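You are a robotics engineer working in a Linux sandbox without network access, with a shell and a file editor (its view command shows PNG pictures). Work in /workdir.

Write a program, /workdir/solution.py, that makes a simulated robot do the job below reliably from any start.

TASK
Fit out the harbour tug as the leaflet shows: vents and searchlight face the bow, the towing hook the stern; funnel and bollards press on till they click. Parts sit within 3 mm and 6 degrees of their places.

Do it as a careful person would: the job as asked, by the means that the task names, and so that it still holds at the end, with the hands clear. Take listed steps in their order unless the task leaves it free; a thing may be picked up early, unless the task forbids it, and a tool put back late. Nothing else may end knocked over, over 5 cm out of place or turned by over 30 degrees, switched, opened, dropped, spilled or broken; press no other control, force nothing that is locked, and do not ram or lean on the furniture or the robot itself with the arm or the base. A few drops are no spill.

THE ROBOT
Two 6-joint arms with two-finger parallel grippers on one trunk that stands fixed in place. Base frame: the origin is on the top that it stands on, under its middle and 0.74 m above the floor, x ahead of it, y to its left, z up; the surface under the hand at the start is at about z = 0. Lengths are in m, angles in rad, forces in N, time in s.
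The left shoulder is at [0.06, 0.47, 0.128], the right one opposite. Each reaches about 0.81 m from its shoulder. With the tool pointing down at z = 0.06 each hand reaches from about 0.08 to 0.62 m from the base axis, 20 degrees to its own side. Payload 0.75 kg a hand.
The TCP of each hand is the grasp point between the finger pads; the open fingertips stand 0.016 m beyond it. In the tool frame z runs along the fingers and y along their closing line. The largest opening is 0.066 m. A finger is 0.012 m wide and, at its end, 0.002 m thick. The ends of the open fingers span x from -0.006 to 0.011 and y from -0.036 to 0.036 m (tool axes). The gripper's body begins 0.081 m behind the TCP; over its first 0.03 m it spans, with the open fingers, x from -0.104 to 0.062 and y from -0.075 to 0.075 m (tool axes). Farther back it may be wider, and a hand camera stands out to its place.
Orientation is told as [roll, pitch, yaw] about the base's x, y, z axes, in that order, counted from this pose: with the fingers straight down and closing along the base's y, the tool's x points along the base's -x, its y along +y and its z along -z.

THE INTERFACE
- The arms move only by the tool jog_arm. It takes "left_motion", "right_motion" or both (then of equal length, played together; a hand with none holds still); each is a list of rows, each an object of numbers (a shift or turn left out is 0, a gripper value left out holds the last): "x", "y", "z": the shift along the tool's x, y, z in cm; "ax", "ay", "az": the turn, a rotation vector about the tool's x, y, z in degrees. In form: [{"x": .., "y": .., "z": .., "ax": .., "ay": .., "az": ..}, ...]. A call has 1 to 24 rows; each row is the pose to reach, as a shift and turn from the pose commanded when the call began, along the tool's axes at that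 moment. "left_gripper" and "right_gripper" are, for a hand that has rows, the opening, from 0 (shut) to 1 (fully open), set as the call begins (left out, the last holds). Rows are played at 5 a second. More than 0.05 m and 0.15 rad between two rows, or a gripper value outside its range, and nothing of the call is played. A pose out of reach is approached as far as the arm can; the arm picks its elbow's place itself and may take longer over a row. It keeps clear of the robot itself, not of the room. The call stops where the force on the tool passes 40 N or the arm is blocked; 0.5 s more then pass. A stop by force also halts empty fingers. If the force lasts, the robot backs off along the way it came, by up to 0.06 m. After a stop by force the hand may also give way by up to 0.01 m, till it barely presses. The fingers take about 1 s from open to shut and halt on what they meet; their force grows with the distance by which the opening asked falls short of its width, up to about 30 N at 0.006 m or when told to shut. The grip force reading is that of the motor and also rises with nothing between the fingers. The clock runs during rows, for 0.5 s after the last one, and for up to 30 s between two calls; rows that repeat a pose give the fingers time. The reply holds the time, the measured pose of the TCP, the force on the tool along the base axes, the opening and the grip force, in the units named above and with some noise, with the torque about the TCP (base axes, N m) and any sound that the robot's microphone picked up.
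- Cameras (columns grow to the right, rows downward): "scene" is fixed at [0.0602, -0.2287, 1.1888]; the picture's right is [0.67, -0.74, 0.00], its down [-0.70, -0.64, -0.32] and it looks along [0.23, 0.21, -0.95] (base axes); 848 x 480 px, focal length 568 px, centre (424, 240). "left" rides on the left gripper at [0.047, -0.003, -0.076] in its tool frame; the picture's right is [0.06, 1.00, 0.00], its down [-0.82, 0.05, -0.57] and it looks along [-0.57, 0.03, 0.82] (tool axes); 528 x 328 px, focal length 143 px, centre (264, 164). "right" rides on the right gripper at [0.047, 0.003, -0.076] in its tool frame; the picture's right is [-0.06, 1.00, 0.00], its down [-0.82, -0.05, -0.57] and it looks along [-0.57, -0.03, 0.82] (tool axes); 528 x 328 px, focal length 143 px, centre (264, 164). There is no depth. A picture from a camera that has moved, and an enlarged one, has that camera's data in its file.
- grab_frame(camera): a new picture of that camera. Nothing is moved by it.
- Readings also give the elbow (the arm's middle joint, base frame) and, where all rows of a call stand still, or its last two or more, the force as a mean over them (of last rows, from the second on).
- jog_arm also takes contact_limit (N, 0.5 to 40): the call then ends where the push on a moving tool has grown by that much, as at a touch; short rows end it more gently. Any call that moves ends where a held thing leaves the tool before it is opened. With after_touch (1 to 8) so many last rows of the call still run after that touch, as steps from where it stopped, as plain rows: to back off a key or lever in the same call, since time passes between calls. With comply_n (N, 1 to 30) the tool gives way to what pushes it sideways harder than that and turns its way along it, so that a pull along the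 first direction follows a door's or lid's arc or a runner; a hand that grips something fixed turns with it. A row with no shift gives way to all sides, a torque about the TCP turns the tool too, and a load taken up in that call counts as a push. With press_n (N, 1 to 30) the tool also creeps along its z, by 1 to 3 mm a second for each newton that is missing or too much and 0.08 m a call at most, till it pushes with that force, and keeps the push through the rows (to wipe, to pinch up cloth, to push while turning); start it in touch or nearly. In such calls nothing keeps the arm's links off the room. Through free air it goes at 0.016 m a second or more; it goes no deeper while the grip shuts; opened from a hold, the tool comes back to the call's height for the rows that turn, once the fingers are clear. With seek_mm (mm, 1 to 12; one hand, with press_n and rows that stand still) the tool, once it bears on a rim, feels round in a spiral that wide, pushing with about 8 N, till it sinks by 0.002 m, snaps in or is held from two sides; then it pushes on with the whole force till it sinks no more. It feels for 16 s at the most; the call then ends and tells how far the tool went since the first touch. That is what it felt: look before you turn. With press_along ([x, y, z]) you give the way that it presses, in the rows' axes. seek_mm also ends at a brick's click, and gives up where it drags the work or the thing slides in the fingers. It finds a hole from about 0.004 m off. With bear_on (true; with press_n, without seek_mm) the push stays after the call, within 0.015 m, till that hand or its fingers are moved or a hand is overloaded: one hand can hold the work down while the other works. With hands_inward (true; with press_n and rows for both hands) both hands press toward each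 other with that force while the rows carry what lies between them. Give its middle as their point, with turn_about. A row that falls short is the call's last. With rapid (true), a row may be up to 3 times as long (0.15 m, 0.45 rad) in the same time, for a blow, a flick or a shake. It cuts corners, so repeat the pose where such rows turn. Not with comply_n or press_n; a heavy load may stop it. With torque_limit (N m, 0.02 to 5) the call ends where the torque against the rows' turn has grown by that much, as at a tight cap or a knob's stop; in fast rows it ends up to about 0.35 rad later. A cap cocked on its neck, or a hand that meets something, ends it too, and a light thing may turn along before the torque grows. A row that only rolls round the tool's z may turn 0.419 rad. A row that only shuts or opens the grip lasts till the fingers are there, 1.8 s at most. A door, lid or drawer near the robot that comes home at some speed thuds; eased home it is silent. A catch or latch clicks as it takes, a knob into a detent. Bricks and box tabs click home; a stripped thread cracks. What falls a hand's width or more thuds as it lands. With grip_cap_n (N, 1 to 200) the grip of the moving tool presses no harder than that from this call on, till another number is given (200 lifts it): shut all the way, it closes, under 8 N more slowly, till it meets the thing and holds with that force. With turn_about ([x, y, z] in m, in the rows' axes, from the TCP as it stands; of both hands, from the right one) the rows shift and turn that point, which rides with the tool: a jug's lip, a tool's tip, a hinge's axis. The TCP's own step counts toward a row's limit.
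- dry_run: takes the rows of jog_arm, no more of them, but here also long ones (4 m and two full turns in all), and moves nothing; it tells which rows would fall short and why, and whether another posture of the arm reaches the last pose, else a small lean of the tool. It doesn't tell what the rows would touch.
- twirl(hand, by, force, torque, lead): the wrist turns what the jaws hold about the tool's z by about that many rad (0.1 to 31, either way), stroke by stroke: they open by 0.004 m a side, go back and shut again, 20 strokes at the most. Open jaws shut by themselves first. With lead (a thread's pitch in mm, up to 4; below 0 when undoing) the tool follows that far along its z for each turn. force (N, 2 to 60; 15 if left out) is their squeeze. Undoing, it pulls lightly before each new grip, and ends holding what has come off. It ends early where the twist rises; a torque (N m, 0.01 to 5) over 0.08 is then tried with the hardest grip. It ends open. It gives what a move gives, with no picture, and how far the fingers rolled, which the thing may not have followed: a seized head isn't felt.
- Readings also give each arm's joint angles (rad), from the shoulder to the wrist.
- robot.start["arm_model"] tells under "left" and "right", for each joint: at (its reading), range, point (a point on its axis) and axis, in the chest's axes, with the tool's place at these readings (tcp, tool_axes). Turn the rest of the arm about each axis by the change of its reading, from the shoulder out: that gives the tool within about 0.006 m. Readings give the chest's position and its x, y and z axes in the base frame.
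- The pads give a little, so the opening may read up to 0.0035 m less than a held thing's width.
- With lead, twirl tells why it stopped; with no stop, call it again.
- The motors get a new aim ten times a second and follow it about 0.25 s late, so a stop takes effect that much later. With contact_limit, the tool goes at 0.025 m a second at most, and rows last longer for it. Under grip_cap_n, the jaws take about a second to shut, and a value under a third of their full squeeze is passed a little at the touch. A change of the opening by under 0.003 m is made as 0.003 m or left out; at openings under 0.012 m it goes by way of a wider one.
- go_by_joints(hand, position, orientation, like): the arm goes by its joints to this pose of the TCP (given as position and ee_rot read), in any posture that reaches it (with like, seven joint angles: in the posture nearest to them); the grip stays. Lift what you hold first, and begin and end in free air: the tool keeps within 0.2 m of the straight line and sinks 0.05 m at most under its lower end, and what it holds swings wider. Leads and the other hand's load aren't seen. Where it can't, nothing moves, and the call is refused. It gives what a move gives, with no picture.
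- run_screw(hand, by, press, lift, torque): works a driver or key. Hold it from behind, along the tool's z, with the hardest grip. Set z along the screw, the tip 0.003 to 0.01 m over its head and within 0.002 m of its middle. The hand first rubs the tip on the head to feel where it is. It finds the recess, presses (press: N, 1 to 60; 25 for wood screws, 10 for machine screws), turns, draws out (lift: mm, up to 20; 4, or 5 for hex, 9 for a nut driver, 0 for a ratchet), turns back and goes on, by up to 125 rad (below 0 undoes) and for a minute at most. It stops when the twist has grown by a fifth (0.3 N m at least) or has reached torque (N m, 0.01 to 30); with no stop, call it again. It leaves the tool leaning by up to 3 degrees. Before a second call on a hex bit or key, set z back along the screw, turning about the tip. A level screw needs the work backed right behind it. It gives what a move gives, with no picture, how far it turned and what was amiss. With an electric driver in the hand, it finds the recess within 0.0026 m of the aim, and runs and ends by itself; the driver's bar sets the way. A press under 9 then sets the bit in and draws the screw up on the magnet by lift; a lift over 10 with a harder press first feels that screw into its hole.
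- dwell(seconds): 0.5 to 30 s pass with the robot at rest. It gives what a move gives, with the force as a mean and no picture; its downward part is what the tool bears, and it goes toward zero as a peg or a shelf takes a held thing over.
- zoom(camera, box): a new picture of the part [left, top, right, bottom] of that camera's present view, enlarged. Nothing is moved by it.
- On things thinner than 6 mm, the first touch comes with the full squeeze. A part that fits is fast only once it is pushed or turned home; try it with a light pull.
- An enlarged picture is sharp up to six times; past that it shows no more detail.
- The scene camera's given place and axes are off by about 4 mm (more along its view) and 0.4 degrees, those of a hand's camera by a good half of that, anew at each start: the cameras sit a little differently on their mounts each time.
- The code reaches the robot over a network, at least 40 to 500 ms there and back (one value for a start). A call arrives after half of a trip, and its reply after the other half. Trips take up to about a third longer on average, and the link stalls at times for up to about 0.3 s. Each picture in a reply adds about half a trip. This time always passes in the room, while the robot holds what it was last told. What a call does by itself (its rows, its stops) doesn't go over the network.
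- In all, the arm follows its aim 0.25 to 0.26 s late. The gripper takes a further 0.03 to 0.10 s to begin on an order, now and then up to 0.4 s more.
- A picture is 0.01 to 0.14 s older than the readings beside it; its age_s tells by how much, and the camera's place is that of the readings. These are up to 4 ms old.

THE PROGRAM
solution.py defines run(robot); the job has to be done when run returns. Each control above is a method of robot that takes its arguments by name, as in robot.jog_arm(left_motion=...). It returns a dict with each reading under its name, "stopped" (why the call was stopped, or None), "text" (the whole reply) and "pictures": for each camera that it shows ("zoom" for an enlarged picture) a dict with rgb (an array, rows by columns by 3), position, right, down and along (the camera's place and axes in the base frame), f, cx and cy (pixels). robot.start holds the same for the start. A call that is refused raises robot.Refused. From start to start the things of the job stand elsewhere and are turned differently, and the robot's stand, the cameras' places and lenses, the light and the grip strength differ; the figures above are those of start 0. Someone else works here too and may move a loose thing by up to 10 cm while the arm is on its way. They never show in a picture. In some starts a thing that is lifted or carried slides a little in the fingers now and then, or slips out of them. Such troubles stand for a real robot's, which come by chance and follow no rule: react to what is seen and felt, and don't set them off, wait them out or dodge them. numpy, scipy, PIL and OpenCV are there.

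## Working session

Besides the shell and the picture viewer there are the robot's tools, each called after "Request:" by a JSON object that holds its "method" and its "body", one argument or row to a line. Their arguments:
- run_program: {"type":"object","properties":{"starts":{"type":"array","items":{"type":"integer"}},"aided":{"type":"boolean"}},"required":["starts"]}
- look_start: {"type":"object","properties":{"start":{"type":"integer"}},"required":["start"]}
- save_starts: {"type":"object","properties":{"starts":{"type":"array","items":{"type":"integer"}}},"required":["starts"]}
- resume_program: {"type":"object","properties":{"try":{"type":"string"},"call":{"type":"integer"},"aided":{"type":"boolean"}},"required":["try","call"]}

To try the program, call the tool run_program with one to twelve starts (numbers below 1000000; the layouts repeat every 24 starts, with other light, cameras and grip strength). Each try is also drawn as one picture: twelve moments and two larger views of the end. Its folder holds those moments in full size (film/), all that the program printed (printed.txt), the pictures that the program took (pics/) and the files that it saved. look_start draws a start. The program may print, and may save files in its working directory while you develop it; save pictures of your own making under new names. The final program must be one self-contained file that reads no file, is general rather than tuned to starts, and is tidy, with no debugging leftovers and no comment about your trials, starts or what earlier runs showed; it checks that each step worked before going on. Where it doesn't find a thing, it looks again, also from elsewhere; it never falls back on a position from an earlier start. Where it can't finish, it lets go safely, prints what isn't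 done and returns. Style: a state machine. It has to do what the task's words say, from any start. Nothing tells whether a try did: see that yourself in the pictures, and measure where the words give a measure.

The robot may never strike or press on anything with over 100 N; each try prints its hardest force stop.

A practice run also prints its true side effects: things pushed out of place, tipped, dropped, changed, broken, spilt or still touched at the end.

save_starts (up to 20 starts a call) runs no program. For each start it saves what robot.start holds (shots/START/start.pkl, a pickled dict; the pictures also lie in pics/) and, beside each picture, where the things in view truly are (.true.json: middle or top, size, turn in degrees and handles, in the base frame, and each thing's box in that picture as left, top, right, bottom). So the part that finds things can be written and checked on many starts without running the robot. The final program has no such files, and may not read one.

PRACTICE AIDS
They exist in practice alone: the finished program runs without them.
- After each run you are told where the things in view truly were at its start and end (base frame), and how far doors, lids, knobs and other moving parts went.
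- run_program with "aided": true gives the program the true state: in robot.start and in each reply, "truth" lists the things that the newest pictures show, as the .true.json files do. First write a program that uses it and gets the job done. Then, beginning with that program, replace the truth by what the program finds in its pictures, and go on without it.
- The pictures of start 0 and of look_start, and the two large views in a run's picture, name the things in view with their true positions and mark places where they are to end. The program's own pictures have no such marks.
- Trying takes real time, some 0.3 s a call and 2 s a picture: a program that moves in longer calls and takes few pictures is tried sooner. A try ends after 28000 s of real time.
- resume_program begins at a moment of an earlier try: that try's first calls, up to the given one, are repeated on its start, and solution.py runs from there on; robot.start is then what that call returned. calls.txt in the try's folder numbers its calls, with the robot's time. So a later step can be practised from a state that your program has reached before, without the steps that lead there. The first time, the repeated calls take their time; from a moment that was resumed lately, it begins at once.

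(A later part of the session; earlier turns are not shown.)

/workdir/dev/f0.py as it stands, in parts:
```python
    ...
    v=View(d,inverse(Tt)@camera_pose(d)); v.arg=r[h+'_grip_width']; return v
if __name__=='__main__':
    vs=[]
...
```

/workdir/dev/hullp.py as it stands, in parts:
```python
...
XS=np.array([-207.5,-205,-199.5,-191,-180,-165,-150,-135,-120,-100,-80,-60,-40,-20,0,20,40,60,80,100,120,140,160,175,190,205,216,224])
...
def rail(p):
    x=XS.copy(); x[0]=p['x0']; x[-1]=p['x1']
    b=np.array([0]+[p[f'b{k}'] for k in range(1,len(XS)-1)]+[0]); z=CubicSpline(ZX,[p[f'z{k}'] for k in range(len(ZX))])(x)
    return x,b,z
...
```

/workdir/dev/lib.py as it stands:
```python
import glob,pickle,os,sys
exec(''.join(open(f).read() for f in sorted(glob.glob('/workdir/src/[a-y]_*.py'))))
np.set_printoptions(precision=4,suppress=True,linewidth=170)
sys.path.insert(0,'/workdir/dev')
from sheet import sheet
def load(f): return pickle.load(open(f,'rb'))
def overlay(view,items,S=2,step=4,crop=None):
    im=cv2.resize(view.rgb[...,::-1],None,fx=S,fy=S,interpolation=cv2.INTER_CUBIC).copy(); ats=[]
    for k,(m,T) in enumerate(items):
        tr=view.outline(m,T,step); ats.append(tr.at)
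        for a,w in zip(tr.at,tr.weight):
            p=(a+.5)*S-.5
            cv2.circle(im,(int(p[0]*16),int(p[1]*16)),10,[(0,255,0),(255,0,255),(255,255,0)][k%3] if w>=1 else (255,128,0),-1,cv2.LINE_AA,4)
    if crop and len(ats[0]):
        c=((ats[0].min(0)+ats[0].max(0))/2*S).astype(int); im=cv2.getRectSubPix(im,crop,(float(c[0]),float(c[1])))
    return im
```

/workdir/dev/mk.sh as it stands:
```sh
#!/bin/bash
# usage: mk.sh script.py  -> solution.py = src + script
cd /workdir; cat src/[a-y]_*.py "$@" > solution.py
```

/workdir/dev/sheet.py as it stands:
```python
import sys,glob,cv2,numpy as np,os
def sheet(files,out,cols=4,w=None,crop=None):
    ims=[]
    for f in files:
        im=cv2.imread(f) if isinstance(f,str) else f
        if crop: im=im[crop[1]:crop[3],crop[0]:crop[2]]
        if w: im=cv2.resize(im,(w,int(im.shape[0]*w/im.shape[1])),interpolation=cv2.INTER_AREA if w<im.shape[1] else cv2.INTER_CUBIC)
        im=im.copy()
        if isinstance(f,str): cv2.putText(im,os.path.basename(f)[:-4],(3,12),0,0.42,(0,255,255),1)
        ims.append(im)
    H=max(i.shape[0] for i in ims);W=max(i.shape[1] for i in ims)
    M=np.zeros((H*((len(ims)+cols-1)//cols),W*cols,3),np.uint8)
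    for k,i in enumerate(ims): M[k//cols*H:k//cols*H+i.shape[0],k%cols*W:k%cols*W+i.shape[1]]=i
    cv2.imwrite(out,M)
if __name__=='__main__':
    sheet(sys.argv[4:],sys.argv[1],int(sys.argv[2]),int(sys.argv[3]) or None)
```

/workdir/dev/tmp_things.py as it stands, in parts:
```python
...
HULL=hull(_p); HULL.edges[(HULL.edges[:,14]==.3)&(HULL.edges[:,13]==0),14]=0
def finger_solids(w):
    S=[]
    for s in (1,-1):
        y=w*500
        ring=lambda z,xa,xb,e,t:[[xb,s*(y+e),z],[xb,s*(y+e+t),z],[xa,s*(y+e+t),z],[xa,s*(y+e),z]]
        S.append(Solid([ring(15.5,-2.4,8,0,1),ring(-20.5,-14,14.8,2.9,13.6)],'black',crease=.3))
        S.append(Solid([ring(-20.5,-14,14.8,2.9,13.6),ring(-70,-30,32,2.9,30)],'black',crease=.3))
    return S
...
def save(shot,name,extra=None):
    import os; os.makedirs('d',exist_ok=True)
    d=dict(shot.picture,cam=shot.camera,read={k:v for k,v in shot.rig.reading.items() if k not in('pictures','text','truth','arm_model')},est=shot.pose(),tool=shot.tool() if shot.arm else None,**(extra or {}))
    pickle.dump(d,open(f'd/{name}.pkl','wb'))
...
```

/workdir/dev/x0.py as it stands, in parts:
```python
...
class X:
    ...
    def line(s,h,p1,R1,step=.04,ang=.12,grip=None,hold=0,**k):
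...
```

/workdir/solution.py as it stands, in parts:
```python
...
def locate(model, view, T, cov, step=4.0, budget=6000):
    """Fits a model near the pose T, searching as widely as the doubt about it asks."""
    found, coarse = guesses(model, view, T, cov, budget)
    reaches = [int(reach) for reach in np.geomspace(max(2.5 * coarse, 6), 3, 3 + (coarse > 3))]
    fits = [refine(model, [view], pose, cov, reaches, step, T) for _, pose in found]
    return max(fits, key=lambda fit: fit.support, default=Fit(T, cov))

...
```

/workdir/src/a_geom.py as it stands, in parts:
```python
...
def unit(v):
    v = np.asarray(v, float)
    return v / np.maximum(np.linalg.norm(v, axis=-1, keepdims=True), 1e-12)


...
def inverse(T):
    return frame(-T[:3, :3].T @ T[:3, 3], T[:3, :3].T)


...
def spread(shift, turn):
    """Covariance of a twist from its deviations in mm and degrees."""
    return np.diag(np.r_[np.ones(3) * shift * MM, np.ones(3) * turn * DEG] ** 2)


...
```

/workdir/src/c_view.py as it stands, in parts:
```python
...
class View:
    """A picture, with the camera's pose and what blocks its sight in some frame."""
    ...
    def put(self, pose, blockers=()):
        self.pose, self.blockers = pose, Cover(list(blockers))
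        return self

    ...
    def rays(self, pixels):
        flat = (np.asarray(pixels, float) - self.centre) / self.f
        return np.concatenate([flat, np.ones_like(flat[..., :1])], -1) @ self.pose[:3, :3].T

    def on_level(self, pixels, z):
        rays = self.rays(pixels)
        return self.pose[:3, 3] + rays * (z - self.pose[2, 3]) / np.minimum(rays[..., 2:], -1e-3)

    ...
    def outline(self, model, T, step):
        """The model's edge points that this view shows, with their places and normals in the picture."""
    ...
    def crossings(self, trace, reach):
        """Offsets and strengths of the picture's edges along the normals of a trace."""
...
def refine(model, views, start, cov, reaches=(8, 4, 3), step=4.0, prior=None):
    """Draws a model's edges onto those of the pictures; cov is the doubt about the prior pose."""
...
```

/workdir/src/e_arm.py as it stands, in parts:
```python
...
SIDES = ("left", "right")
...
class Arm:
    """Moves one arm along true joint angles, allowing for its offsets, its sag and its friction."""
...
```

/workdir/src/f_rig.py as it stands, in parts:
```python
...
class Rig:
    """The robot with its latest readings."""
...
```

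Request:
{"method": "run_program", "body": {
  "starts": [1,5,8,6],
  "aided": true
}}

```text
start 1: the program ran to its end; ended at 356 s after 186 calls; force stops 0; side effects: none; picture: runs/010_start1/film.png
truly, at the start (base frame, m): ballast weight middle [0.21, 0.341, 0.011], turned 164.0 degrees; drive motor middle [0.057, 0.148, 0.014], turned 134.0 degrees; battery pack middle [0.483, 0.123, 0.013], turned 29.0 degrees; radio receiver middle [0.287, 0.1, 0.011], turned -126.0 degrees; engine casing middle [0.414, 0.354, 0.023], turned 121.0 degrees; cowl vent middle [0.264, 0.341, 0.021], turned -173.0 degrees; cowl vent middle [0.099, 0.348, 0.021], turned 92.0 degrees; deckhouse middle [0.345, -0.263, 0.025], turned -85.0 degrees; wheelhouse middle [0.208, -0.11, 0.02], turned -124.0 degrees; wheelhouse roof middle [0.179, -0.309, 0.01], turned 26.0 degrees; tug searchlight middle [0.22, -0.022, 0.013], turned 93.0 degrees; mast middle [0.552, -0.3, 0.065], turned 1.0 degrees; anchor winch middle [0.429, -0.186, 0.015], turned 47.0 degrees; towing post middle [0.496, -0.016, 0.014], turned -146.0 degrees; lifeboat middle [0.228, 0.248, 0.013], turned 137.0 degrees; funnel middle [0.489, 0.043, 0.016], turned 155.0 degrees
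truly, at the end (base frame, m): ballast weight middle [0.21, 0.341, 0.011], turned 164.0 degrees; drive motor middle [0.057, 0.148, 0.014], turned 134.0 degrees; battery pack middle [0.483, 0.123, 0.013], turned 29.0 degrees; radio receiver middle [0.287, 0.1, 0.011], turned -126.0 degrees; engine casing middle [0.414, 0.354, 0.023], turned 121.0 degrees; cowl vent middle [0.264, 0.341, 0.021], turned -173.0 degrees; cowl vent middle [0.099, 0.348, 0.021], turned 92.0 degrees; deckhouse middle [0.345, -0.263, 0.025], turned -85.0 degrees; wheelhouse middle [0.208, -0.11, 0.02], turned -124.0 degrees; wheelhouse roof middle [0.179, -0.309, 0.01], turned 26.0 degrees; tug searchlight middle [0.22, -0.022, 0.013], turned 93.0 degrees; mast middle [0.552, -0.3, 0.065], turned 1.0 degrees; anchor winch middle [0.429, -0.186, 0.015], turned 47.0 degrees; towing post middle [0.496, -0.016, 0.014], turned -146.0 degrees; lifeboat middle [0.228, 0.248, 0.013], turned 137.0 degrees; funnel middle [0.489, 0.043, 0.016], turned 155.0 degrees
 -2.7  4.6] sup 0.91 n 396 m 0.9
left 19 move [-1.2 -0.2  0.   4.6  1.1  3.8] sup 0.86 n 316 m 1.9
left 20 move [ 0.6  0.1  0.1 -1.6  1.4 -0.5] sup 0.83 n 258 m 1.5
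left 21 move [ 0.5 -0.   0.7 -2.2 -2.  -1.1] sup 0.90 n 435 m 1.4
left 22 move [ 1.  -0.   0.3  1.2 -2.7 -0.6] sup 0.91 n 444 m 1.1
left 23 move [-0.3 -0.2  0.   1.6  3.6 -1.2] sup 0.95 n 391 m 1.3
[ 13.1  -0.1   6.  -25.  -27.5  45.2   0.1  -0.8   4.8   2.7  -3.   -1.8  -3.5   1.5  -1.3]
[[ 0.   0.   2.   0. ]
 [-0.  -2.5  4.5  1.2]
 [ 0.5 -1.4  3.5  1.2]
 [-0.5 -5.1  3.5  1. ]
 [-0.5 -4.6  5.   1. ]
 [ 0.5 -0.4  2.7  0. ]]
right 0 move [-2.1 -4.9  3.7  4.7 -6.1 -0.3] sup 0.94 n 408 m 2.5
right 1 move [ 0.7 -0.2  1.   0.6  4.2  2.6] sup 0.89 n 403 m 1.9
right 2 move [ -2.   -1.8 -12.   22.8  -3.5  -1.4] sup 0.90 n 458 m 4.3
right 3 move [-0.1  0.7  0.8 -1.6  1.2 -2.1] sup 0.86 n 409 m 0.8
right 4 move [ 0.5 -0.1 -0.8  2.1  5.3 11.2] sup 0.94 n 516 m 2.0
right 5 move [ 1.   0.1 -2.2 -1.4  1.4 -5.9] sup 0.94 n 421 m 0.9
right 6 move [-0.1  0.4 -0.5 -3.6 -2.3  2.2] sup 0.94 n 475 m 2.6
right 7 move [ 0.3 -1.3  1.8  5.8  2.1  2. ] sup 0.83 n 446 m 2.1
right 8 move [-0.3  0.5 -0.  -0.6 -3.2  1. ] sup 0.87 n 344 m 2.0
right 9 move [ 1.8 -0.2  0.7 -1.8  5.7  3.2] sup 0.81 n 330 m 1.0
right 10 move [-0.4  1.  -1.8  0.  -3.8 -2.8] sup 0.88 n 272 m 1.9
right 11 move [-0.  -1.9 -0.8  3.6  4.5  0.5] sup 0.81 n 358 m 1.0
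right 12 move [ 0.3  0.1  0.2 -1.4 -0.4 -2.5] sup 0.98 n 341 m 1.0
right 13 move [ 0.6 -0.9 -0.1  1.6  1.4 -0.8] sup 0.93 n 488 m 1.6
right 14 move [-0.1  0.   0.   1.3 -0.9  3.1] sup 0.91 n 362 m 1.3
right 15 move [-0.1  0.7 -1.2  1.  -1.5  1.1] sup 0.89 n 319 m 1.1
right 16 move [-1.   0.   1.6 -2.  -2.9 -0.6] sup 0.90 n 311 m 2.2
right 17 move [-0.6 -0.   0.4  1.2  1.5 -1.4] sup 0.87 n 369 m 1.2
right 18 move [ 0.  -1.4  0.6  5.3 -0.3 -1. ] sup 0.98 n 332 m 2.1
right 19 move [ 0.5  0.3 -2.8 -5.5  5.4  1.8] sup 0.95 n 360 m 1.0
right 20 move [ 0.4 -1.6 -0.4  8.   0.3 -1.1] sup 0.92 n 378 m 1.7
right 21 move [-1.2  0.5 -1.6 -7.4  2.5  3.8] sup 0.92 n 359 m 1.5
right 22 move [-0.1 -0.   1.6  3.2  3.3 -0.3] sup 0.88 n 293 m 2.2
right 23 move [ 0.3 -0.7 -1.1  6.9 -0.9  0.3] sup 0.88 n 348 m 1.7
[-21.1  -6.8   6.8  42.5  12.8  -0.2  -0.5   0.2  -0.1   3.8   0.9   2.4   3.4   0.8  -1.4]
[[ 0.   0.   2.   0. ]
 [-0.  -2.6  4.8  1.5]
 [ 0.3 -1.7  3.3  1.1]
 [-0.5 -5.3  3.4  1. ]
 [-0.4 -4.8  4.9  1. ]
 [ 0.2 -0.   1.4 -0. ]]
[370.5  56.7   0.3] -90.57503604639929 [ 0.3 -2.1  3.2  2.2  3.1  8.8]

start 5: the program ran to its end; ended at 288 s after 178 calls; force stops 0; side effects: none; picture: runs/010_start5/film.png
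truly, at the start (base frame, m): ballast weight middle [0.157, -0.073, 0.011], turned -103.0 degrees; drive motor middle [0.35, 0.221, 0.014], turned 114.0 degrees; battery pack middle [0.208, 0.014, 0.013], turned -19.0 degrees; radio receiver middle [0.223, -0.073, 0.011], turned 62.0 degrees; engine casing middle [0.445, 0.07, 0.023], turned -19.0 degrees; cowl vent middle [0.293, 0.262, 0.021], turned -63.0 degrees; cowl vent middle [0.046, 0.12, 0.021], turned -10.0 degrees; deckhouse middle [0.078, -0.279, 0.025], turned 69.0 degrees; wheelhouse middle [0.303, -0.481, 0.02], turned 23.0 degrees; wheelhouse roof middle [0.434, -0.249, 0.01], turned 34.0 degrees; tug searchlight middle [0.091, -0.047, 0.013], turned 166.0 degrees; mast middle [0.268, -0.317, 0.065], turned -152.0 degrees; anchor winch middle [0.241, -0.254, 0.015], turned -22.0 degrees; towing post middle [0.221, -0.125, 0.014], turned -34.0 degrees; lifeboat middle [0.088, 0.187, 0.013], turned -151.0 degrees; funnel middle [0.193, 0.171, 0.016], turned 10.0 degrees
truly, at the end (base frame, m): ballast weight middle [0.157, -0.073, 0.011], turned -103.0 degrees; drive motor middle [0.35, 0.221, 0.014], turned 114.0 degrees; battery pack middle [0.208, 0.014, 0.013], turned -19.0 degrees; radio receiver middle [0.223, -0.073, 0.011], turned 62.0 degrees; engine casing middle [0.445, 0.07, 0.023], turned -19.0 degrees; cowl vent middle [0.293, 0.262, 0.021], turned -63.0 degrees; cowl vent middle [0.046, 0.12, 0.021], turned -10.0 degrees; deckhouse middle [0.078, -0.279, 0.025], turned 69.0 degrees; wheelhouse middle [0.303, -0.481, 0.02], turned 23.0 degrees; wheelhouse roof middle [0.434, -0.249, 0.01], turned 34.0 degrees; tug searchlight middle [0.091, -0.047, 0.013], turned 166.0 degrees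; mast middle [0.268, -0.317, 0.065], turned -152.0 degrees; anchor winch middle [0.241, -0.254, 0.015], turned -22.0 degrees; towing post middle [0.221, -0.125, 0.014], turned -34.0 degrees; lifeboat middle [0.088, 0.187, 0.013], turned -151.0 degrees; funnel middle [0.193, 0.171, 0.016], turned 10.0 degrees
 1.2] sup 0.85 n 380 m 0.8
left 19 move [  5.6   0.3 -11.2 -20.5 -12.3  -0.6] sup 0.90 n 269 m 0.4
left 20 move [ 2.4 -0.8  0.4  4.   1.4  0.8] sup 0.86 n 320 m 0.8
left 21 move [ 0.8 -1.7 -0.1 -0.9 -2.3  2.6] sup 0.90 n 376 m 0.8
left 22 move [ 0.  -0.2  0.  -0.5 -0.2 -0.6] sup 0.94 n 354 m 1.8
left 23 move [-2.1 -0.2 -0.3 -0.5 -3.5 -0.3] sup 0.97 n 363 m 1.0
[-15.5  -0.3   3.8  40.4   5.3  23.1  -0.2  -0.5   1.4  -0.4  -3.6   0.5  -3.1  -0.6  -2.6]
[[ 0.   0.   2.   0. ]
 [-0.1 -2.7  3.8  0.9]
 [ 0.2 -2.   3.2  1. ]
 [ 0.5 -4.5  1.7  1. ]
 [-0.3 -3.1  4.8  1. ]
 [-1.5  0.   1.9 -0. ]]
right 0 move [ 2.8  0.1  2.9 -4.4 -1.   0.9] sup 0.86 n 491 m 1.2
right 1 move [-0.3 -0.6  0.4  0.6 -6.2  1.7] sup 0.91 n 496 m 1.9
right 2 move [ 0.9 -0.9 -0.1  1.2  0.  -2. ] sup 0.95 n 526 m 1.9
right 3 move [-1.5  0.1  0.2  1.   1.2  0.3] sup 0.92 n 389 m 0.7
right 4 move [ 0.7 -1.3 -4.  -2.8  8.8 -7.5] sup 0.96 n 394 m 0.8
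right 5 move [ 1.1  1.5 -0.9 -0.5  2.2 10.5] sup 0.89 n 399 m 1.8
right 6 move [-1.5  0.9 -1.1 -3.2 -3.6 -2.7] sup 0.92 n 381 m 2.4
right 7 move [ 1.   0.5  0.3  1.6  2.1 -1.2] sup 0.94 n 390 m 1.8
right 8 move [-0.1  0.4  3.6 -2.4  3.7  0.7] sup 0.86 n 408 m 2.0
right 9 move [ 0.2  0.9  1.2 -1.9 -3.  -1.3] sup 0.87 n 326 m 1.4
right 10 move [ 0.  -0.8 -2.1  0.8 -0.1  0.5] sup 0.86 n 328 m 1.6
right 11 move [-1.3  3.2 -0.8  0.8 -0.1 -8.2] sup 0.88 n 322 m 1.0
right 12 move [ 0.9 -1.3 -2.5  2.8  6.4 -0.3] sup 0.94 n 393 m 1.7
right 13 move [ 0.1  0.4 -2.1  2.9  1.1 -2. ] sup 0.91 n 464 m 1.8
right 14 move [-2.6  0.9 -2.4  1.7  0.5 -0.9] sup 0.86 n 502 m 0.8
right 15 move [ 0.2  0.6  2.   0.7 -0.5 -1.8] sup 0.88 n 334 m 2.2
right 16 move [ 3.6 -1.1 -0.7 -3.  -3.1  6.2] sup 0.75 n 335 m 1.3
right 17 move [ 0.4 -1.7 -2.1  1.   4.6  3.3] sup 0.83 n 400 m 1.5
right 18 move [  0.6  -0.2  -8.   -5.9 -18.3  -0.6] sup 0.96 n 433 m 1.3
right 19 move [-0.2  1.7 -1.5  3.4 -4.   0.2] sup 0.94 n 362 m 2.3
right 20 move [ 0.9  1.1 -2.1 -9.1  2.3  6.1] sup 0.92 n 358 m 2.0
right 21 move [ 1.  -1.3 -2.9 -3.6  5.3  1.5] sup 0.89 n 362 m 0.8
right 22 move [-0.5 -1.8  1.3  2.9 -2.2  2.5] sup 0.86 n 347 m 1.9
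right 23 move [-2.3 -1.9 -0.4 -1.6  0.1 -0. ] sup 0.83 n 320 m 1.7
[ -0.2  -2.    9.4   4.8 -13.6  -8.8   0.6  -0.8  -1.3   0.3   0.6   4.7   2.1   0.6  -0.4]
[[ 0.   0.   2.   0. ]
 [-0.1 -2.4  4.1  1.1]
 [ 0.2 -2.1  3.2  1. ]
 [ 0.3 -5.4  3.6  1. ]
 [-1.2 -1.1  5.7  1. ]
 [-1.2 -0.   3.3 -0. ]]
[320.7 -41.9   0.1] -89.79369640863762 [ 0.7  1.8 -4.1  0.7 -5.  -1.5]

start 8: the program ran to its end; ended at 296 s after 184 calls; force stops 1, the hardest at 40 N; side effects: none; picture: runs/010_start8/film.png
truly, at the start (base frame, m): ballast weight middle [0.078, -0.078, 0.011], turned -67.0 degrees; drive motor middle [0.517, 0.038, 0.014], turned 159.0 degrees; battery pack middle [0.26, -0.082, 0.013], turned -123.0 degrees; radio receiver middle [0.239, -0.001, 0.011], turned -52.0 degrees; engine casing middle [0.395, 0.362, 0.023], turned -102.0 degrees; cowl vent middle [0.224, 0.292, 0.021], turned -137.0 degrees; cowl vent middle [0.477, 0.158, 0.021], turned 157.0 degrees; deckhouse middle [0.49, -0.063, 0.025], turned 17.0 degrees; wheelhouse middle [0.414, -0.364, 0.02], turned 37.0 degrees; wheelhouse roof middle [0.32, -0.336, 0.01], turned 136.0 degrees; tug searchlight middle [0.21, -0.194, 0.013], turned -75.0 degrees; mast middle [0.454, -0.223, 0.065], turned 89.0 degrees; anchor winch middle [0.145, -0.266, 0.015], turned -90.0 degrees; towing post middle [0.145, 0.146, 0.014], turned 61.0 degrees; lifeboat middle [0.481, 0.299, 0.013], turned -106.0 degrees; funnel middle [0.254, 0.166, 0.016], turned 2.0 degrees
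truly, at the end (base frame, m): ballast weight middle [0.078, -0.078, 0.011], turned -67.0 degrees; drive motor middle [0.517, 0.038, 0.014], turned 159.0 degrees; battery pack middle [0.26, -0.082, 0.013], turned -123.0 degrees; radio receiver middle [0.239, -0.001, 0.011], turned -52.0 degrees; engine casing middle [0.395, 0.362, 0.023], turned -102.0 degrees; cowl vent middle [0.224, 0.292, 0.021], turned -137.0 degrees; cowl vent middle [0.477, 0.158, 0.021], turned 157.0 degrees; deckhouse middle [0.49, -0.063, 0.025], turned 17.0 degrees; wheelhouse middle [0.414, -0.364, 0.02], turned 37.0 degrees; wheelhouse roof middle [0.32, -0.336, 0.01], turned 136.0 degrees; tug searchlight middle [0.21, -0.194, 0.013], turned -75.0 degrees; mast middle [0.454, -0.223, 0.065], turned 89.0 degrees; anchor winch middle [0.145, -0.266, 0.015], turned -90.0 degrees; towing post middle [0.145, 0.146, 0.014], turned 61.0 degrees; lifeboat middle [0.481, 0.299, 0.013], turned -106.0 degrees; funnel middle [0.254, 0.166, 0.016], turned 2.0 degrees
sup 0.90 n 394 m 1.0
left 19 move [ 0.4 -2.2 -0.8  1.4  2.7 -4.2] sup 0.91 n 244 m 1.5
left 20 move [ 2.2 -0.5 -2.8  1.2 -7.8 -0.5] sup 0.91 n 246 m 1.2
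left 21 move [-0.4 -1.1 -2.6  2.6 -2.6  2.3] sup 0.92 n 433 m 0.7
left 22 move [ 0.3 -1.  -2.2 -3.5  0.4  6. ] sup 0.94 n 516 m 0.8
left 23 move [ 2.3  0.4 -3.   2.2 -2.8  0. ] sup 0.94 n 427 m 1.3
[ 14.2   6.1   4.3 -58.3  42.6  32.4  -0.4  -2.4   4.5   1.4  -3.   -0.8   3.1  -0.8  -7.1]
[[ 0.   0.   2.   0. ]
 [ 0.5 -0.8  4.6  1.3]
 [-0.3 -2.5  2.7  0.9]
 [-0.  -5.   3.3  1. ]
 [-3.4 -5.8  7.9  1. ]
 [ 1.   0.3  2.4 -0. ]]
right 0 move [ 1.6  5.2 -1.5  1.5  4.6 -4. ] sup 0.92 n 468 m 1.1
right 1 move [-3.3 -2.9  2.2 -2.8 -3.1 -6.5] sup 0.93 n 494 m 2.3
right 2 move [  2.5  -0.8   2.3   7.4   6.8 -10.8] sup 0.92 n 431 m 2.4
right 3 move [-0.2 -1.4  1.6  4.3 -4.3 -2.4] sup 0.93 n 371 m 0.8
right 4 move [ 1.9 -2.9  1.4  7.6  2.2 -5.3] sup 0.94 n 401 m 0.6
right 5 move [-0.6 -1.8  2.   2.6 -9.6 -3. ] sup 0.95 n 427 m 2.3
right 6 move [ 0.4 -3.6  2.7  4.  -1.3 -5.4] sup 0.98 n 335 m 3.2
right 7 move [-2.2  0.2 -0.8 -2.6  4.   2.5] sup 0.89 n 443 m 1.2
right 8 move [ 2.3 -0.1 -4.7 -2.6  3.6 -9.6] sup 0.93 n 357 m 1.1
right 9 move [ 2.1  2.5  2.   1.2  6.5 -1.1] sup 0.85 n 327 m 2.3
right 10 move [-0.5 -1.4 -0.1  1.1 -0.6 -3. ] sup 0.82 n 406 m 1.8
right 11 move [-0.8  1.2  1.1  1.   2.3 -6.7] sup 0.85 n 390 m 0.8
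right 12 move [ 0.7  1.2  3.4  0.2  0.9 -7.7] sup 0.89 n 439 m 1.6
right 13 move [ 0.1  1.5  3.3 -0.   1.9 -2.7] sup 0.91 n 393 m 1.7
right 14 move [ 1.5 -2.  -1.5  1.2 -6.7 -0.6] sup 0.88 n 376 m 1.0
right 15 move [-0.9 -1.8 -0.5  1.5 -0.2 -3.9] sup 0.90 n 281 m 0.8
right 16 move [-0.4  2.9  0.5  0.6 -1.5 -4.1] sup 0.87 n 297 m 1.2
right 17 move [  2.1  -0.5  -0.4   6.5  -4.1 -10.6] sup 0.81 n 361 m 1.0
right 18 move [-2.6  1.1  1.5 -5.5 -3.8 -2.1] sup 0.94 n 512 m 2.2
right 19 move [-0.7 -0.8 -6.  11.7 -5.6  3.8] sup 0.93 n 487 m 1.9
right 20 move [-1.8 -0.3  1.5 -2.9 -6.  -4.1] sup 0.92 n 363 m 1.0
right 21 move [ -0.8   1.6  -0.3   1.8   1.1 -10.6] sup 0.86 n 339 m 0.8
right 22 move [-1.6 -2.2  2.8 -0.1 -1.3 -6.8] sup 0.87 n 346 m 1.0
right 23 move [ 0.5 -4.1  0.8 -3.   0.1 -2.8] sup 0.83 n 408 m 1.6
[  7.5  -1.3  13.1  10.4 -13.2   5.    0.2  -1.5  -0.6   2.1   0.3  -0.1  -2.7  -0.1  -1.1]
[[ 0.   0.   2.   0. ]
 [ 0.2 -2.4  4.9  1.5]
 [-0.4 -2.8  2.6  0.8]
 [ 0.  -4.9  3.2  1. ]
 [-0.1 -0.9  4.6  1. ]
 [-0.2 -0.1  2.1  0. ]]
[365.6  11.9  -0.2] -89.52470332297912 [-1.1 -0.3  2.1 -0.7 -6.6 -9.5]

start 6: the program ran to its end; ended at 346 s after 190 calls; force stops 0; side effects: none; picture: runs/010_start6/film.png
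truly, at the start (base frame, m): ballast weight middle [0.128, 0.272, 0.011], turned 76.0 degrees; drive motor middle [0.168, -0.005, 0.014], turned 3.0 degrees; battery pack middle [0.443, -0.191, 0.013], turned 131.0 degrees; radio receiver middle [0.249, 0.21, 0.011], turned -141.0 degrees; engine casing middle [0.259, 0.353, 0.023], turned -167.0 degrees; cowl vent middle [0.429, 0.235, 0.021], turned -15.0 degrees; cowl vent middle [0.082, -0.01, 0.021], turned -39.0 degrees; deckhouse middle [0.47, -0.329, 0.025], turned -35.0 degrees; wheelhouse middle [0.436, -0.081, 0.02], turned -172.0 degrees; wheelhouse roof middle [-0.022, -0.203, 0.01], turned -76.0 degrees; tug searchlight middle [0.19, 0.045, 0.013], turned 6.0 degrees; mast middle [0.249, -0.269, 0.065], turned 14.0 degrees; anchor winch middle [0.13, -0.242, 0.015], turned -169.0 degrees; towing post middle [0.238, -0.124, 0.014], turned 102.0 degrees; lifeboat middle [0.179, 0.16, 0.013], turned 139.0 degrees; funnel middle [0.431, 0.125, 0.016], turned 2.0 degrees
truly, at the end (base frame, m): ballast weight middle [0.128, 0.272, 0.011], turned 76.0 degrees; drive motor middle [0.168, -0.005, 0.014], turned 3.0 degrees; battery pack middle [0.443, -0.191, 0.013], turned 131.0 degrees; radio receiver middle [0.249, 0.21, 0.011], turned -141.0 degrees; engine casing middle [0.259, 0.353, 0.023], turned -167.0 degrees; cowl vent middle [0.429, 0.235, 0.021], turned -15.0 degrees; cowl vent middle [0.082, -0.01, 0.021], turned -39.0 degrees; deckhouse middle [0.47, -0.329, 0.025], turned -35.0 degrees; wheelhouse middle [0.436, -0.081, 0.02], turned -172.0 degrees; wheelhouse roof middle [-0.022, -0.203, 0.01], turned -76.0 degrees; tug searchlight middle [0.19, 0.045, 0.013], turned 6.0 degrees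; mast middle [0.249, -0.269, 0.065], turned 14.0 degrees; anchor winch middle [0.13, -0.242, 0.015], turned -169.0 degrees; towing post middle [0.238, -0.124, 0.014], turned 102.0 degrees; lifeboat middle [0.179, 0.16, 0.013], turned 139.0 degrees; funnel middle [0.431, 0.125, 0.016], turned 2.0 degrees
1  2.7 -0.6  0.3] sup 0.84 n 287 m 0.7
left 19 move [-0.2 -0.6  0.3 -0.4 -3.9  0.1] sup 0.91 n 333 m 1.0
left 20 move [ 0.2 -0.8  0.3  1.1 -3.7 -1.2] sup 0.90 n 227 m 1.4
left 21 move [ 0.2 -0.8  0.9  2.5 -0.8  2.5] sup 0.85 n 498 m 1.7
left 22 move [ 1.3  0.3  0.1  2.  -0.3  2.5] sup 0.89 n 478 m 1.2
left 23 move [-1.6  1.1  2.7  3.7 -8.8  6.2] sup 0.94 n 419 m 1.0
[-14.6  -5.3   1.1  42.3  -2.5  -0.5  -0.1  -0.2   2.3  -0.6  -0.8  -1.4   1.7   0.8   0.5]
[[ 0.   0.   2.   0. ]
 [ 0.1 -1.6  3.6  0.8]
 [-0.1 -2.1  2.9  1. ]
 [-0.  -5.   3.3  1. ]
 [-0.3 -4.9  4.8  1. ]
 [-1.1 -0.4  2.3 -0. ]]
right 0 move [-1.3  0.1 -0.3 -1.8  0.2  4.6] sup 0.96 n 476 m 3.5
right 1 move [ 1.8  1.6 -1.  -5.7  0.  -4.5] sup 0.96 n 397 m 2.5
right 2 move [-0.8  0.   1.1 -0.2 -3.9  1.9] sup 0.95 n 500 m 1.6
right 3 move [-0.5  0.5  0.9  1.1 -0.4 -1.9] sup 0.96 n 401 m 1.2
right 4 move [ 0.2  0.6 -5.   7.5  5.1  7.1] sup 0.96 n 496 m 0.7
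right 5 move [-1.   0.4  1.4  0.7 -2.4 -3.8] sup 0.93 n 355 m 1.2
right 6 move [ 0.   1.1  0.3 -1.2  2.6  3.1] sup 0.95 n 422 m 1.3
right 7 move [-1.  -0.7 -0.5 -2.3 -1.8  1.8] sup 0.94 n 370 m 1.1
right 8 move [-0.5  1.1  1.   3.7 -1.1 -1.6] sup 0.89 n 410 m 2.6
right 9 move [-0.2  0.2  0.3 -3.2 -0.9  0.5] sup 0.86 n 308 m 0.7
right 10 move [ 0.7 -1.8  1.7 -5.   0.9 -4.2] sup 0.86 n 402 m 2.2
right 11 move [ 0.3 -0.3  2.7  1.1 -2.1 -1.6] sup 0.91 n 320 m 1.5
right 12 move [  0.2   1.9 -11.8 -22.1  14.5  -6.5] sup 0.97 n 380 m 1.1
right 13 move [ 0.4 -0.1  0.5 -3.7 -0.1  0.7] sup 0.93 n 380 m 2.6
right 14 move [-1.3  1.2 -0.2  2.6 -0.9  1.3] sup 0.91 n 390 m 0.8
right 15 move [-0.2 -1.   1.7 -3.1  2.3 -3.1] sup 0.81 n 294 m 1.0
right 16 move [0.6 0.1 0.6 2.6 2.7 0.6] sup 0.90 n 312 m 1.0
right 17 move [-0.2 -0.7 -4.9  7.1  0.3 -1.1] sup 0.87 n 327 m 1.2
right 18 move [-2.9 -0.5  0.  -1.8  0.4 -0.9] sup 0.96 n 439 m 1.1
right 19 move [-0.5 -0.7  1.9  3.6  4.7 -1.9] sup 0.90 n 463 m 1.1
right 20 move [-0.7  0.6  1.2  2.   1.8 -2.5] sup 0.89 n 466 m 1.1
right 21 move [-0.3  0.2  1.5 -2.3 -1.1 -1.2] sup 0.89 n 251 m 0.8
right 22 move [-0.4 -0.2  1.7 -3.3  2.4  1.1] sup 0.89 n 266 m 1.4
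right 23 move [-1.6  0.3  0.3  2.2 -0.4  2.6] sup 0.84 n 441 m 1.6
[ -7.7  -7.7   9.5  13.2   4.4 -92.    0.8  -1.1   1.6   0.3  -1.8   2.3   2.4   5.5  -1.1]
[[ 0.   0.   2.   0. ]
 [-0.1 -2.3  4.4  1.3]
 [ 0.2 -1.9  3.2  1.1]
 [ 0.  -5.   3.3  1. ]
 [-0.2 -2.   4.7  1. ]
 [-0.8  0.   2.  -0. ]]
[319.6   6.8   0.5] -90.03612306980658 [ 2.4  0.   4.1 -0.4  3.5  9. ]
```

```bash
cd /workdir && grep -B1 -A2 STOP runs/010_start8/printed.txt
python3 - <<'E'
import sys; sys.path.insert(0,'dev')
from lib import *
fs=[f'runs/010_start5/d/{h}{k:02d}z.pkl' for h in SIDES for k in range(6,18)]
sheet([load(f)['rgb'][...,::-1] for f in fs],'t1.png',4,480)
E
```

```text
scene 0.9290174511769804 0.4248561920554424
STOP stopped in row 2 (left hand): the force on the tool passed its limit at 40 N (the readings are from after the stop); the commanded pose is now the measured one
left 0 move [ -34.2   -7.   -93.4  -56.7   30.  -894.4] sup 0.89 n 477 m 2.7
left 1 move [-0.1  2.3 -4.1  4.1 -0.7  2.2] sup 0.97 n 408 m 2.8
```

View /workdir/t1.png

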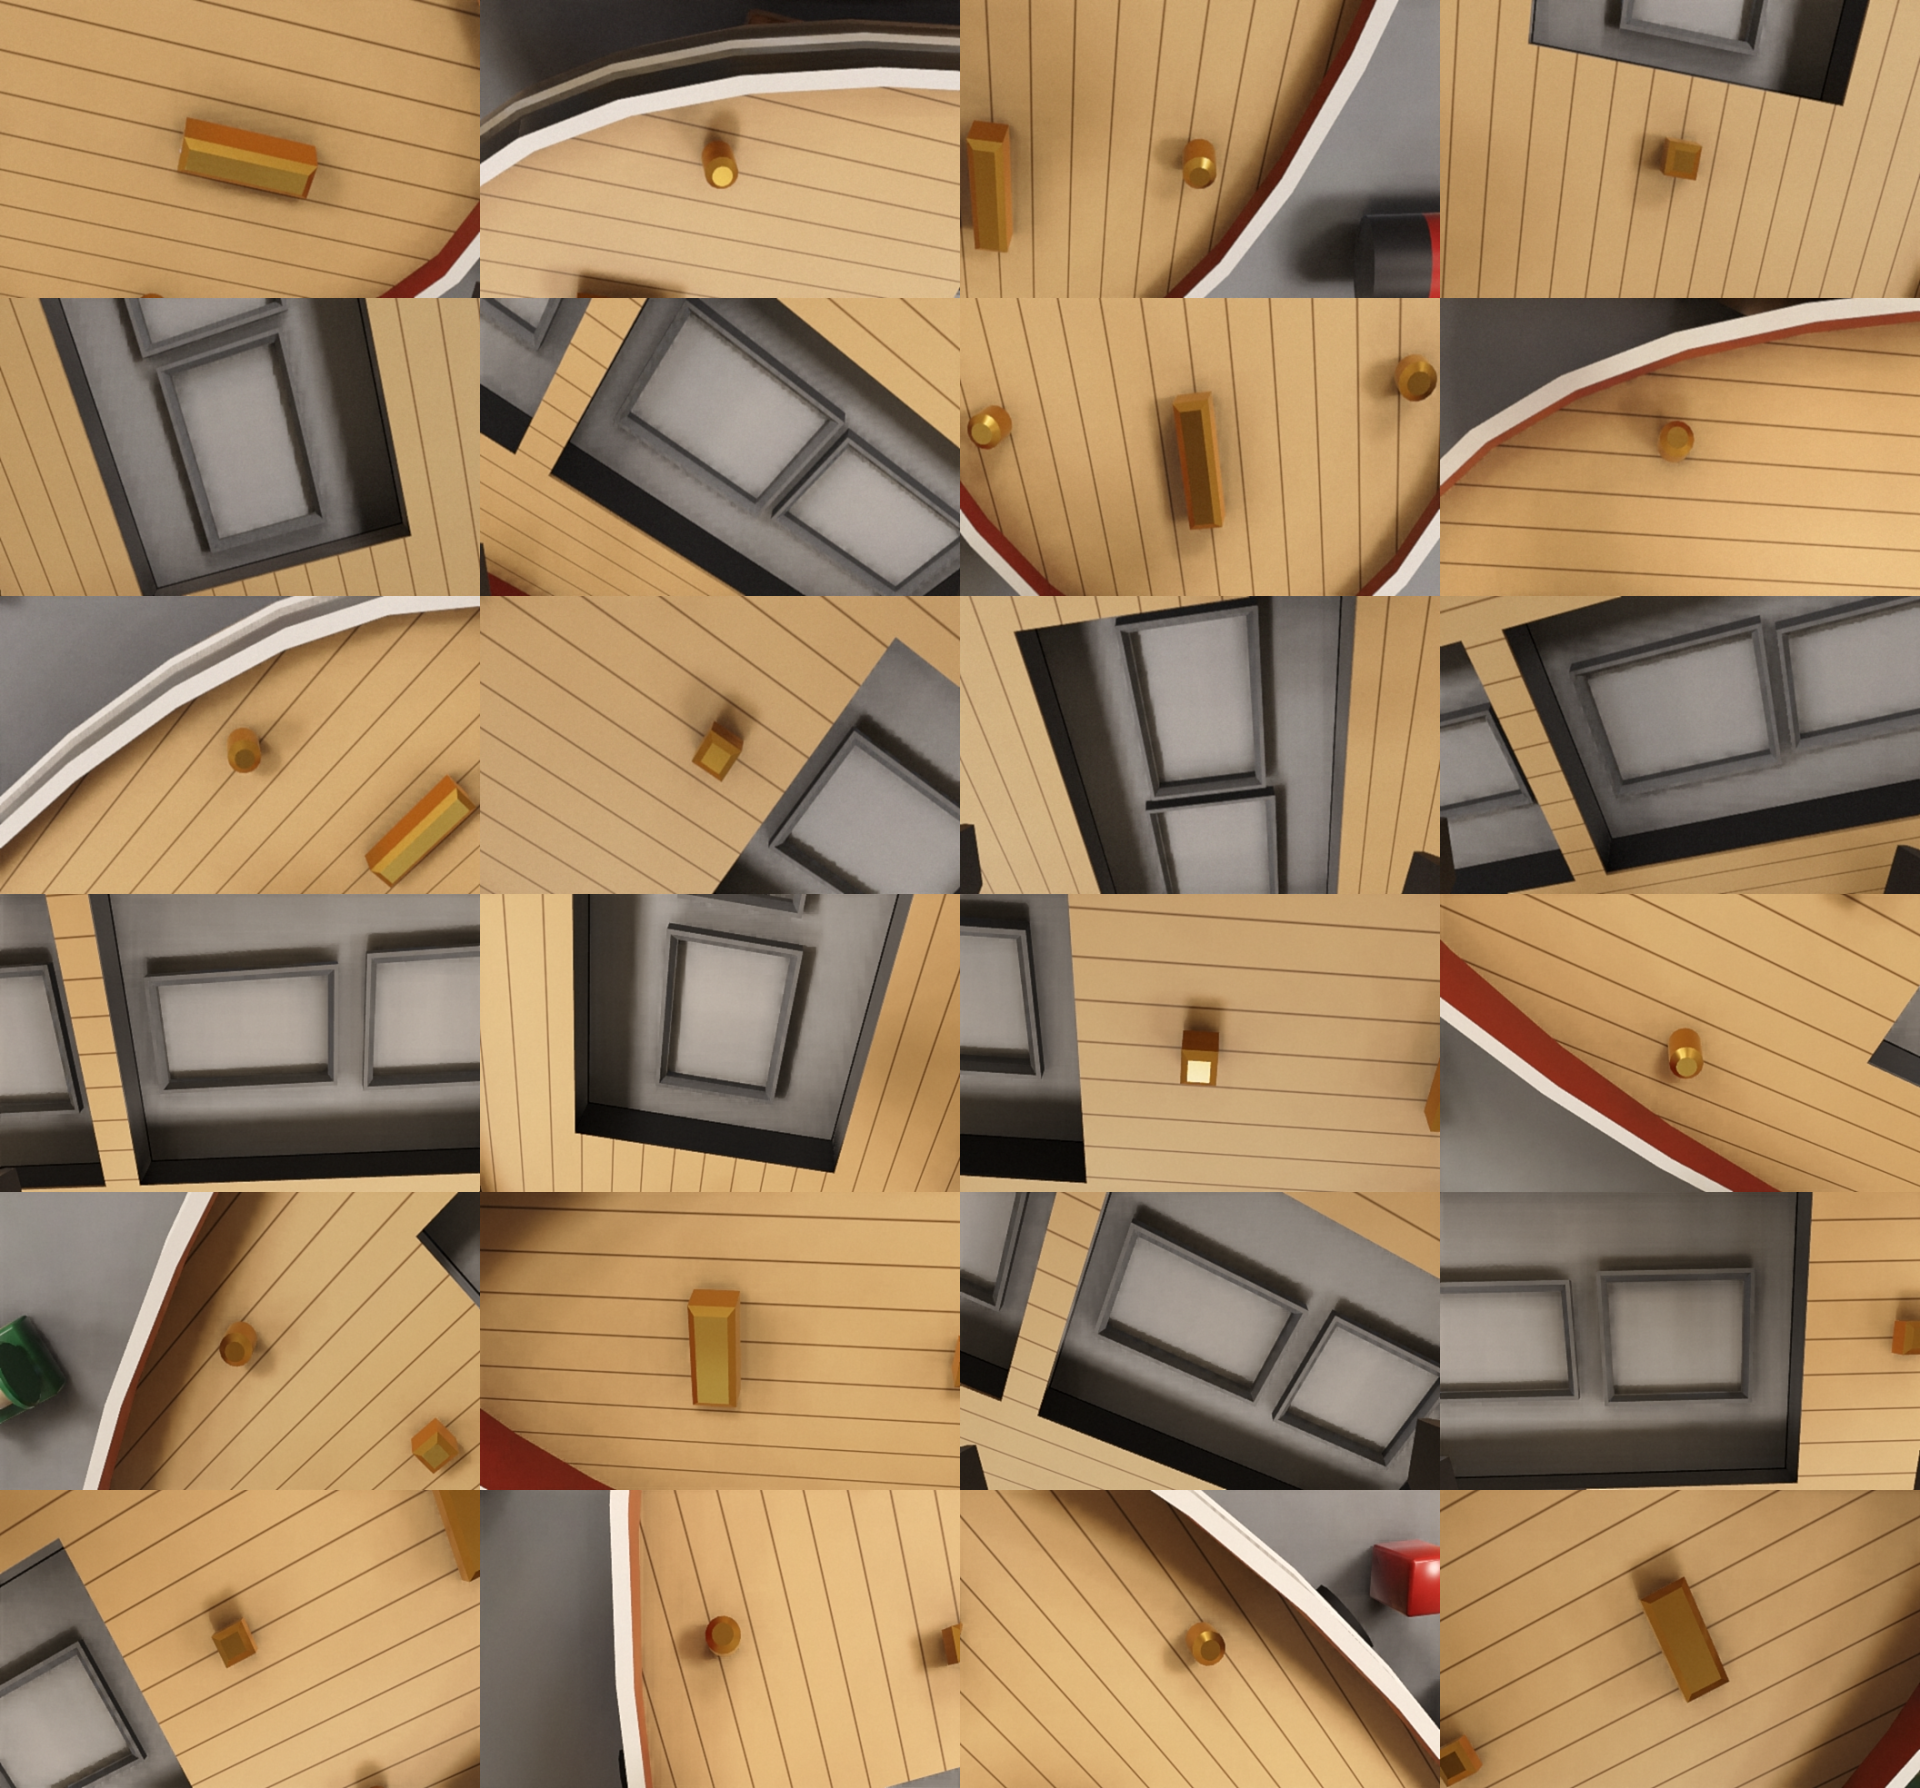

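```bash
cd /workdir && sed -n 30,42p runs/010_start8/calls.txt; python3 - <<'E'
import sys; sys.path.insert(0,'dev')
from lib import *
d=load('runs/010_start8/d/left00.pkl'); print({k:v for k,v in d['read'].items() if 'left' in k or k in('time','sound')})
E
```

```text
30 28.9 s zoom
31 30.1 s jog_arm
32 30.2 s zoom
33 33.5 s jog_arm
34 33.8 s zoom
35 38.1 s jog_arm
36 40.6 s jog_arm
37 40.7 s zoom
38 45.3 s jog_arm
39 47.1 s jog_arm
40 47.2 s zoom
41 49.7 s jog_arm
42 49.9 s zoom
{'time': 30.1, 'left_position': [0.3674, 0.0981, 0.311], 'left_ee_rot': [-0.052, -0.045, -0.002], 'left_force': [-8.9, 11.2, -12.2], 'left_wrist_torque': [-1.36, -1.11, 0.0], 'left_grip_width': 0.0661, 'left_finger_force': 0.1, 'left_joint angles': [0.881, 0.63, 0.0, 0.318, -0.002, 2.124, 0.876], 'left_elbow': [0.203, 0.2959, 0.3349], 'left hand out of reach, approached as far as the arm can': 'row 1 (row 1: joint 5 at its end (1 is at the shoulder); short by 0.035 m and 0.0 rad)', "left joints allow a turn about the tool's z of": [3.84, -2.094], 'left_mean force': [-12.86, 15.72, -29.86], 'stopped in row 2 (left hand)': 'the force on the tool passed its limit at 40 N (the readings are from after the stop); the commanded pose is now the measured one'}
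```

View /workdir/runs/010_start8/film.png

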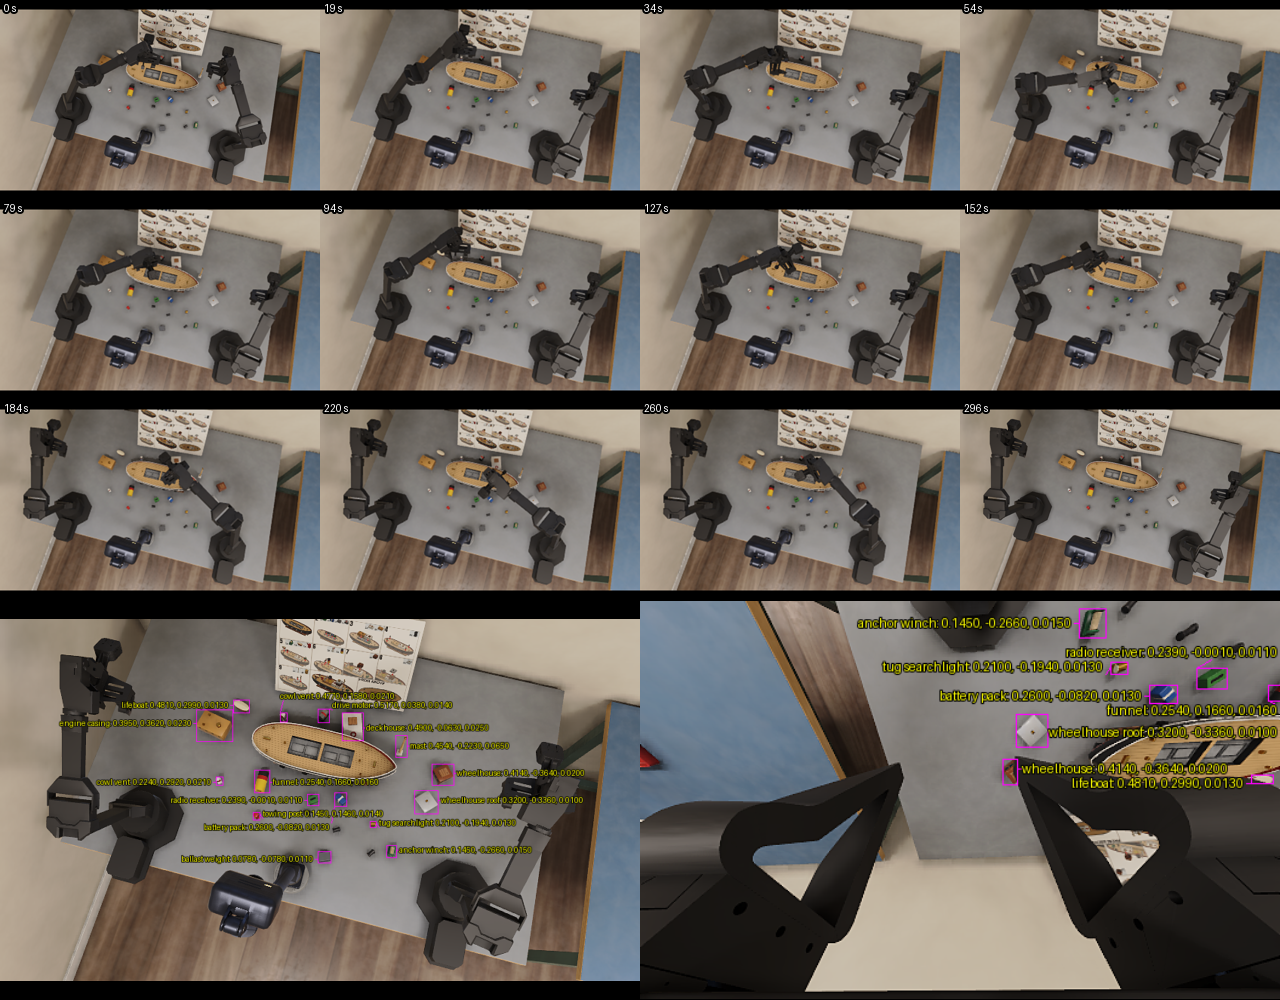

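```bash
cd /workdir && cat > dev/h3.py <<'E'
from lib import *
exec(open('dev/tmp_things.py').read())
def dview(f):
    d=load(f); v=View(d,d['est'],[(s,d['tool']) for s in finger_solids(d['read'][d['cam']+'_grip_width'])] if d['tool'] is not None else []); v.d=d; return v
if __name__=='__main__':
    P=[]
    nI=2*len(XS)-2; base=sum(len(s.edges) for s in HULL.solids)
    for f in sorted(glob.glob('runs/010_start[156]/d/[lr]*[0-9].pkl')):
        v=dview(f); T=refine(HULL,[v],v.d['fit'],spread(3,1),(3,3)).pose; tr=v.outline(HULL,T,1.5); off,st=v.crossings(tr,4)
        k=(tr.index>=base)&(tr.index<base+nI)&(st[:,0]>.8); v.put(inverse(T)@v.pose)
        r=v.rays(tr.at[k]+off[k,:1]*tr.normal[k]); steep=unit(r)[:,2]<-.8
        P.append(v.on_level(tr.at[k]+off[k,:1]*tr.normal[k],tr.points[k,2:3])[steep])
    P=np.concatenate(P)*1000; P[:,1]=abs(P[:,1]); print(len(P))
    im=np.full((900,1900,3),255,np.uint8)
    a=np.arctan2(P[:,1]*2,P[:,0]-8); o=np.argsort(a); P=P[o]
    B=np.array([np.median(c,0) for c in np.array_split(P,260)]); s=np.r_[0,np.cumsum(np.linalg.norm(np.diff(B[:,:2],axis=0),axis=1))]
    d=B[2:]-B[:-2]; ang=np.degrees(np.arctan2(d[:,1],-d[:,0]))
    for x,t in zip(B[1:-1,0],ang): cv2.circle(im,(int((x+215)*4.2),int(330-t*6)),3,(0,0,0),-1)
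    for x in range(-200,240,20): cv2.line(im,(int((x+215)*4.2),0),(int((x+215)*4.2),900),(200,200,200)); cv2.putText(im,str(x),(int((x+215)*4.2),20),0,.5,(0,0,255))
    cv2.imwrite('t1.png',im); np.save('dev/rail.npy',P)
E
python3 dev/h3.py
```

```text
30769
```

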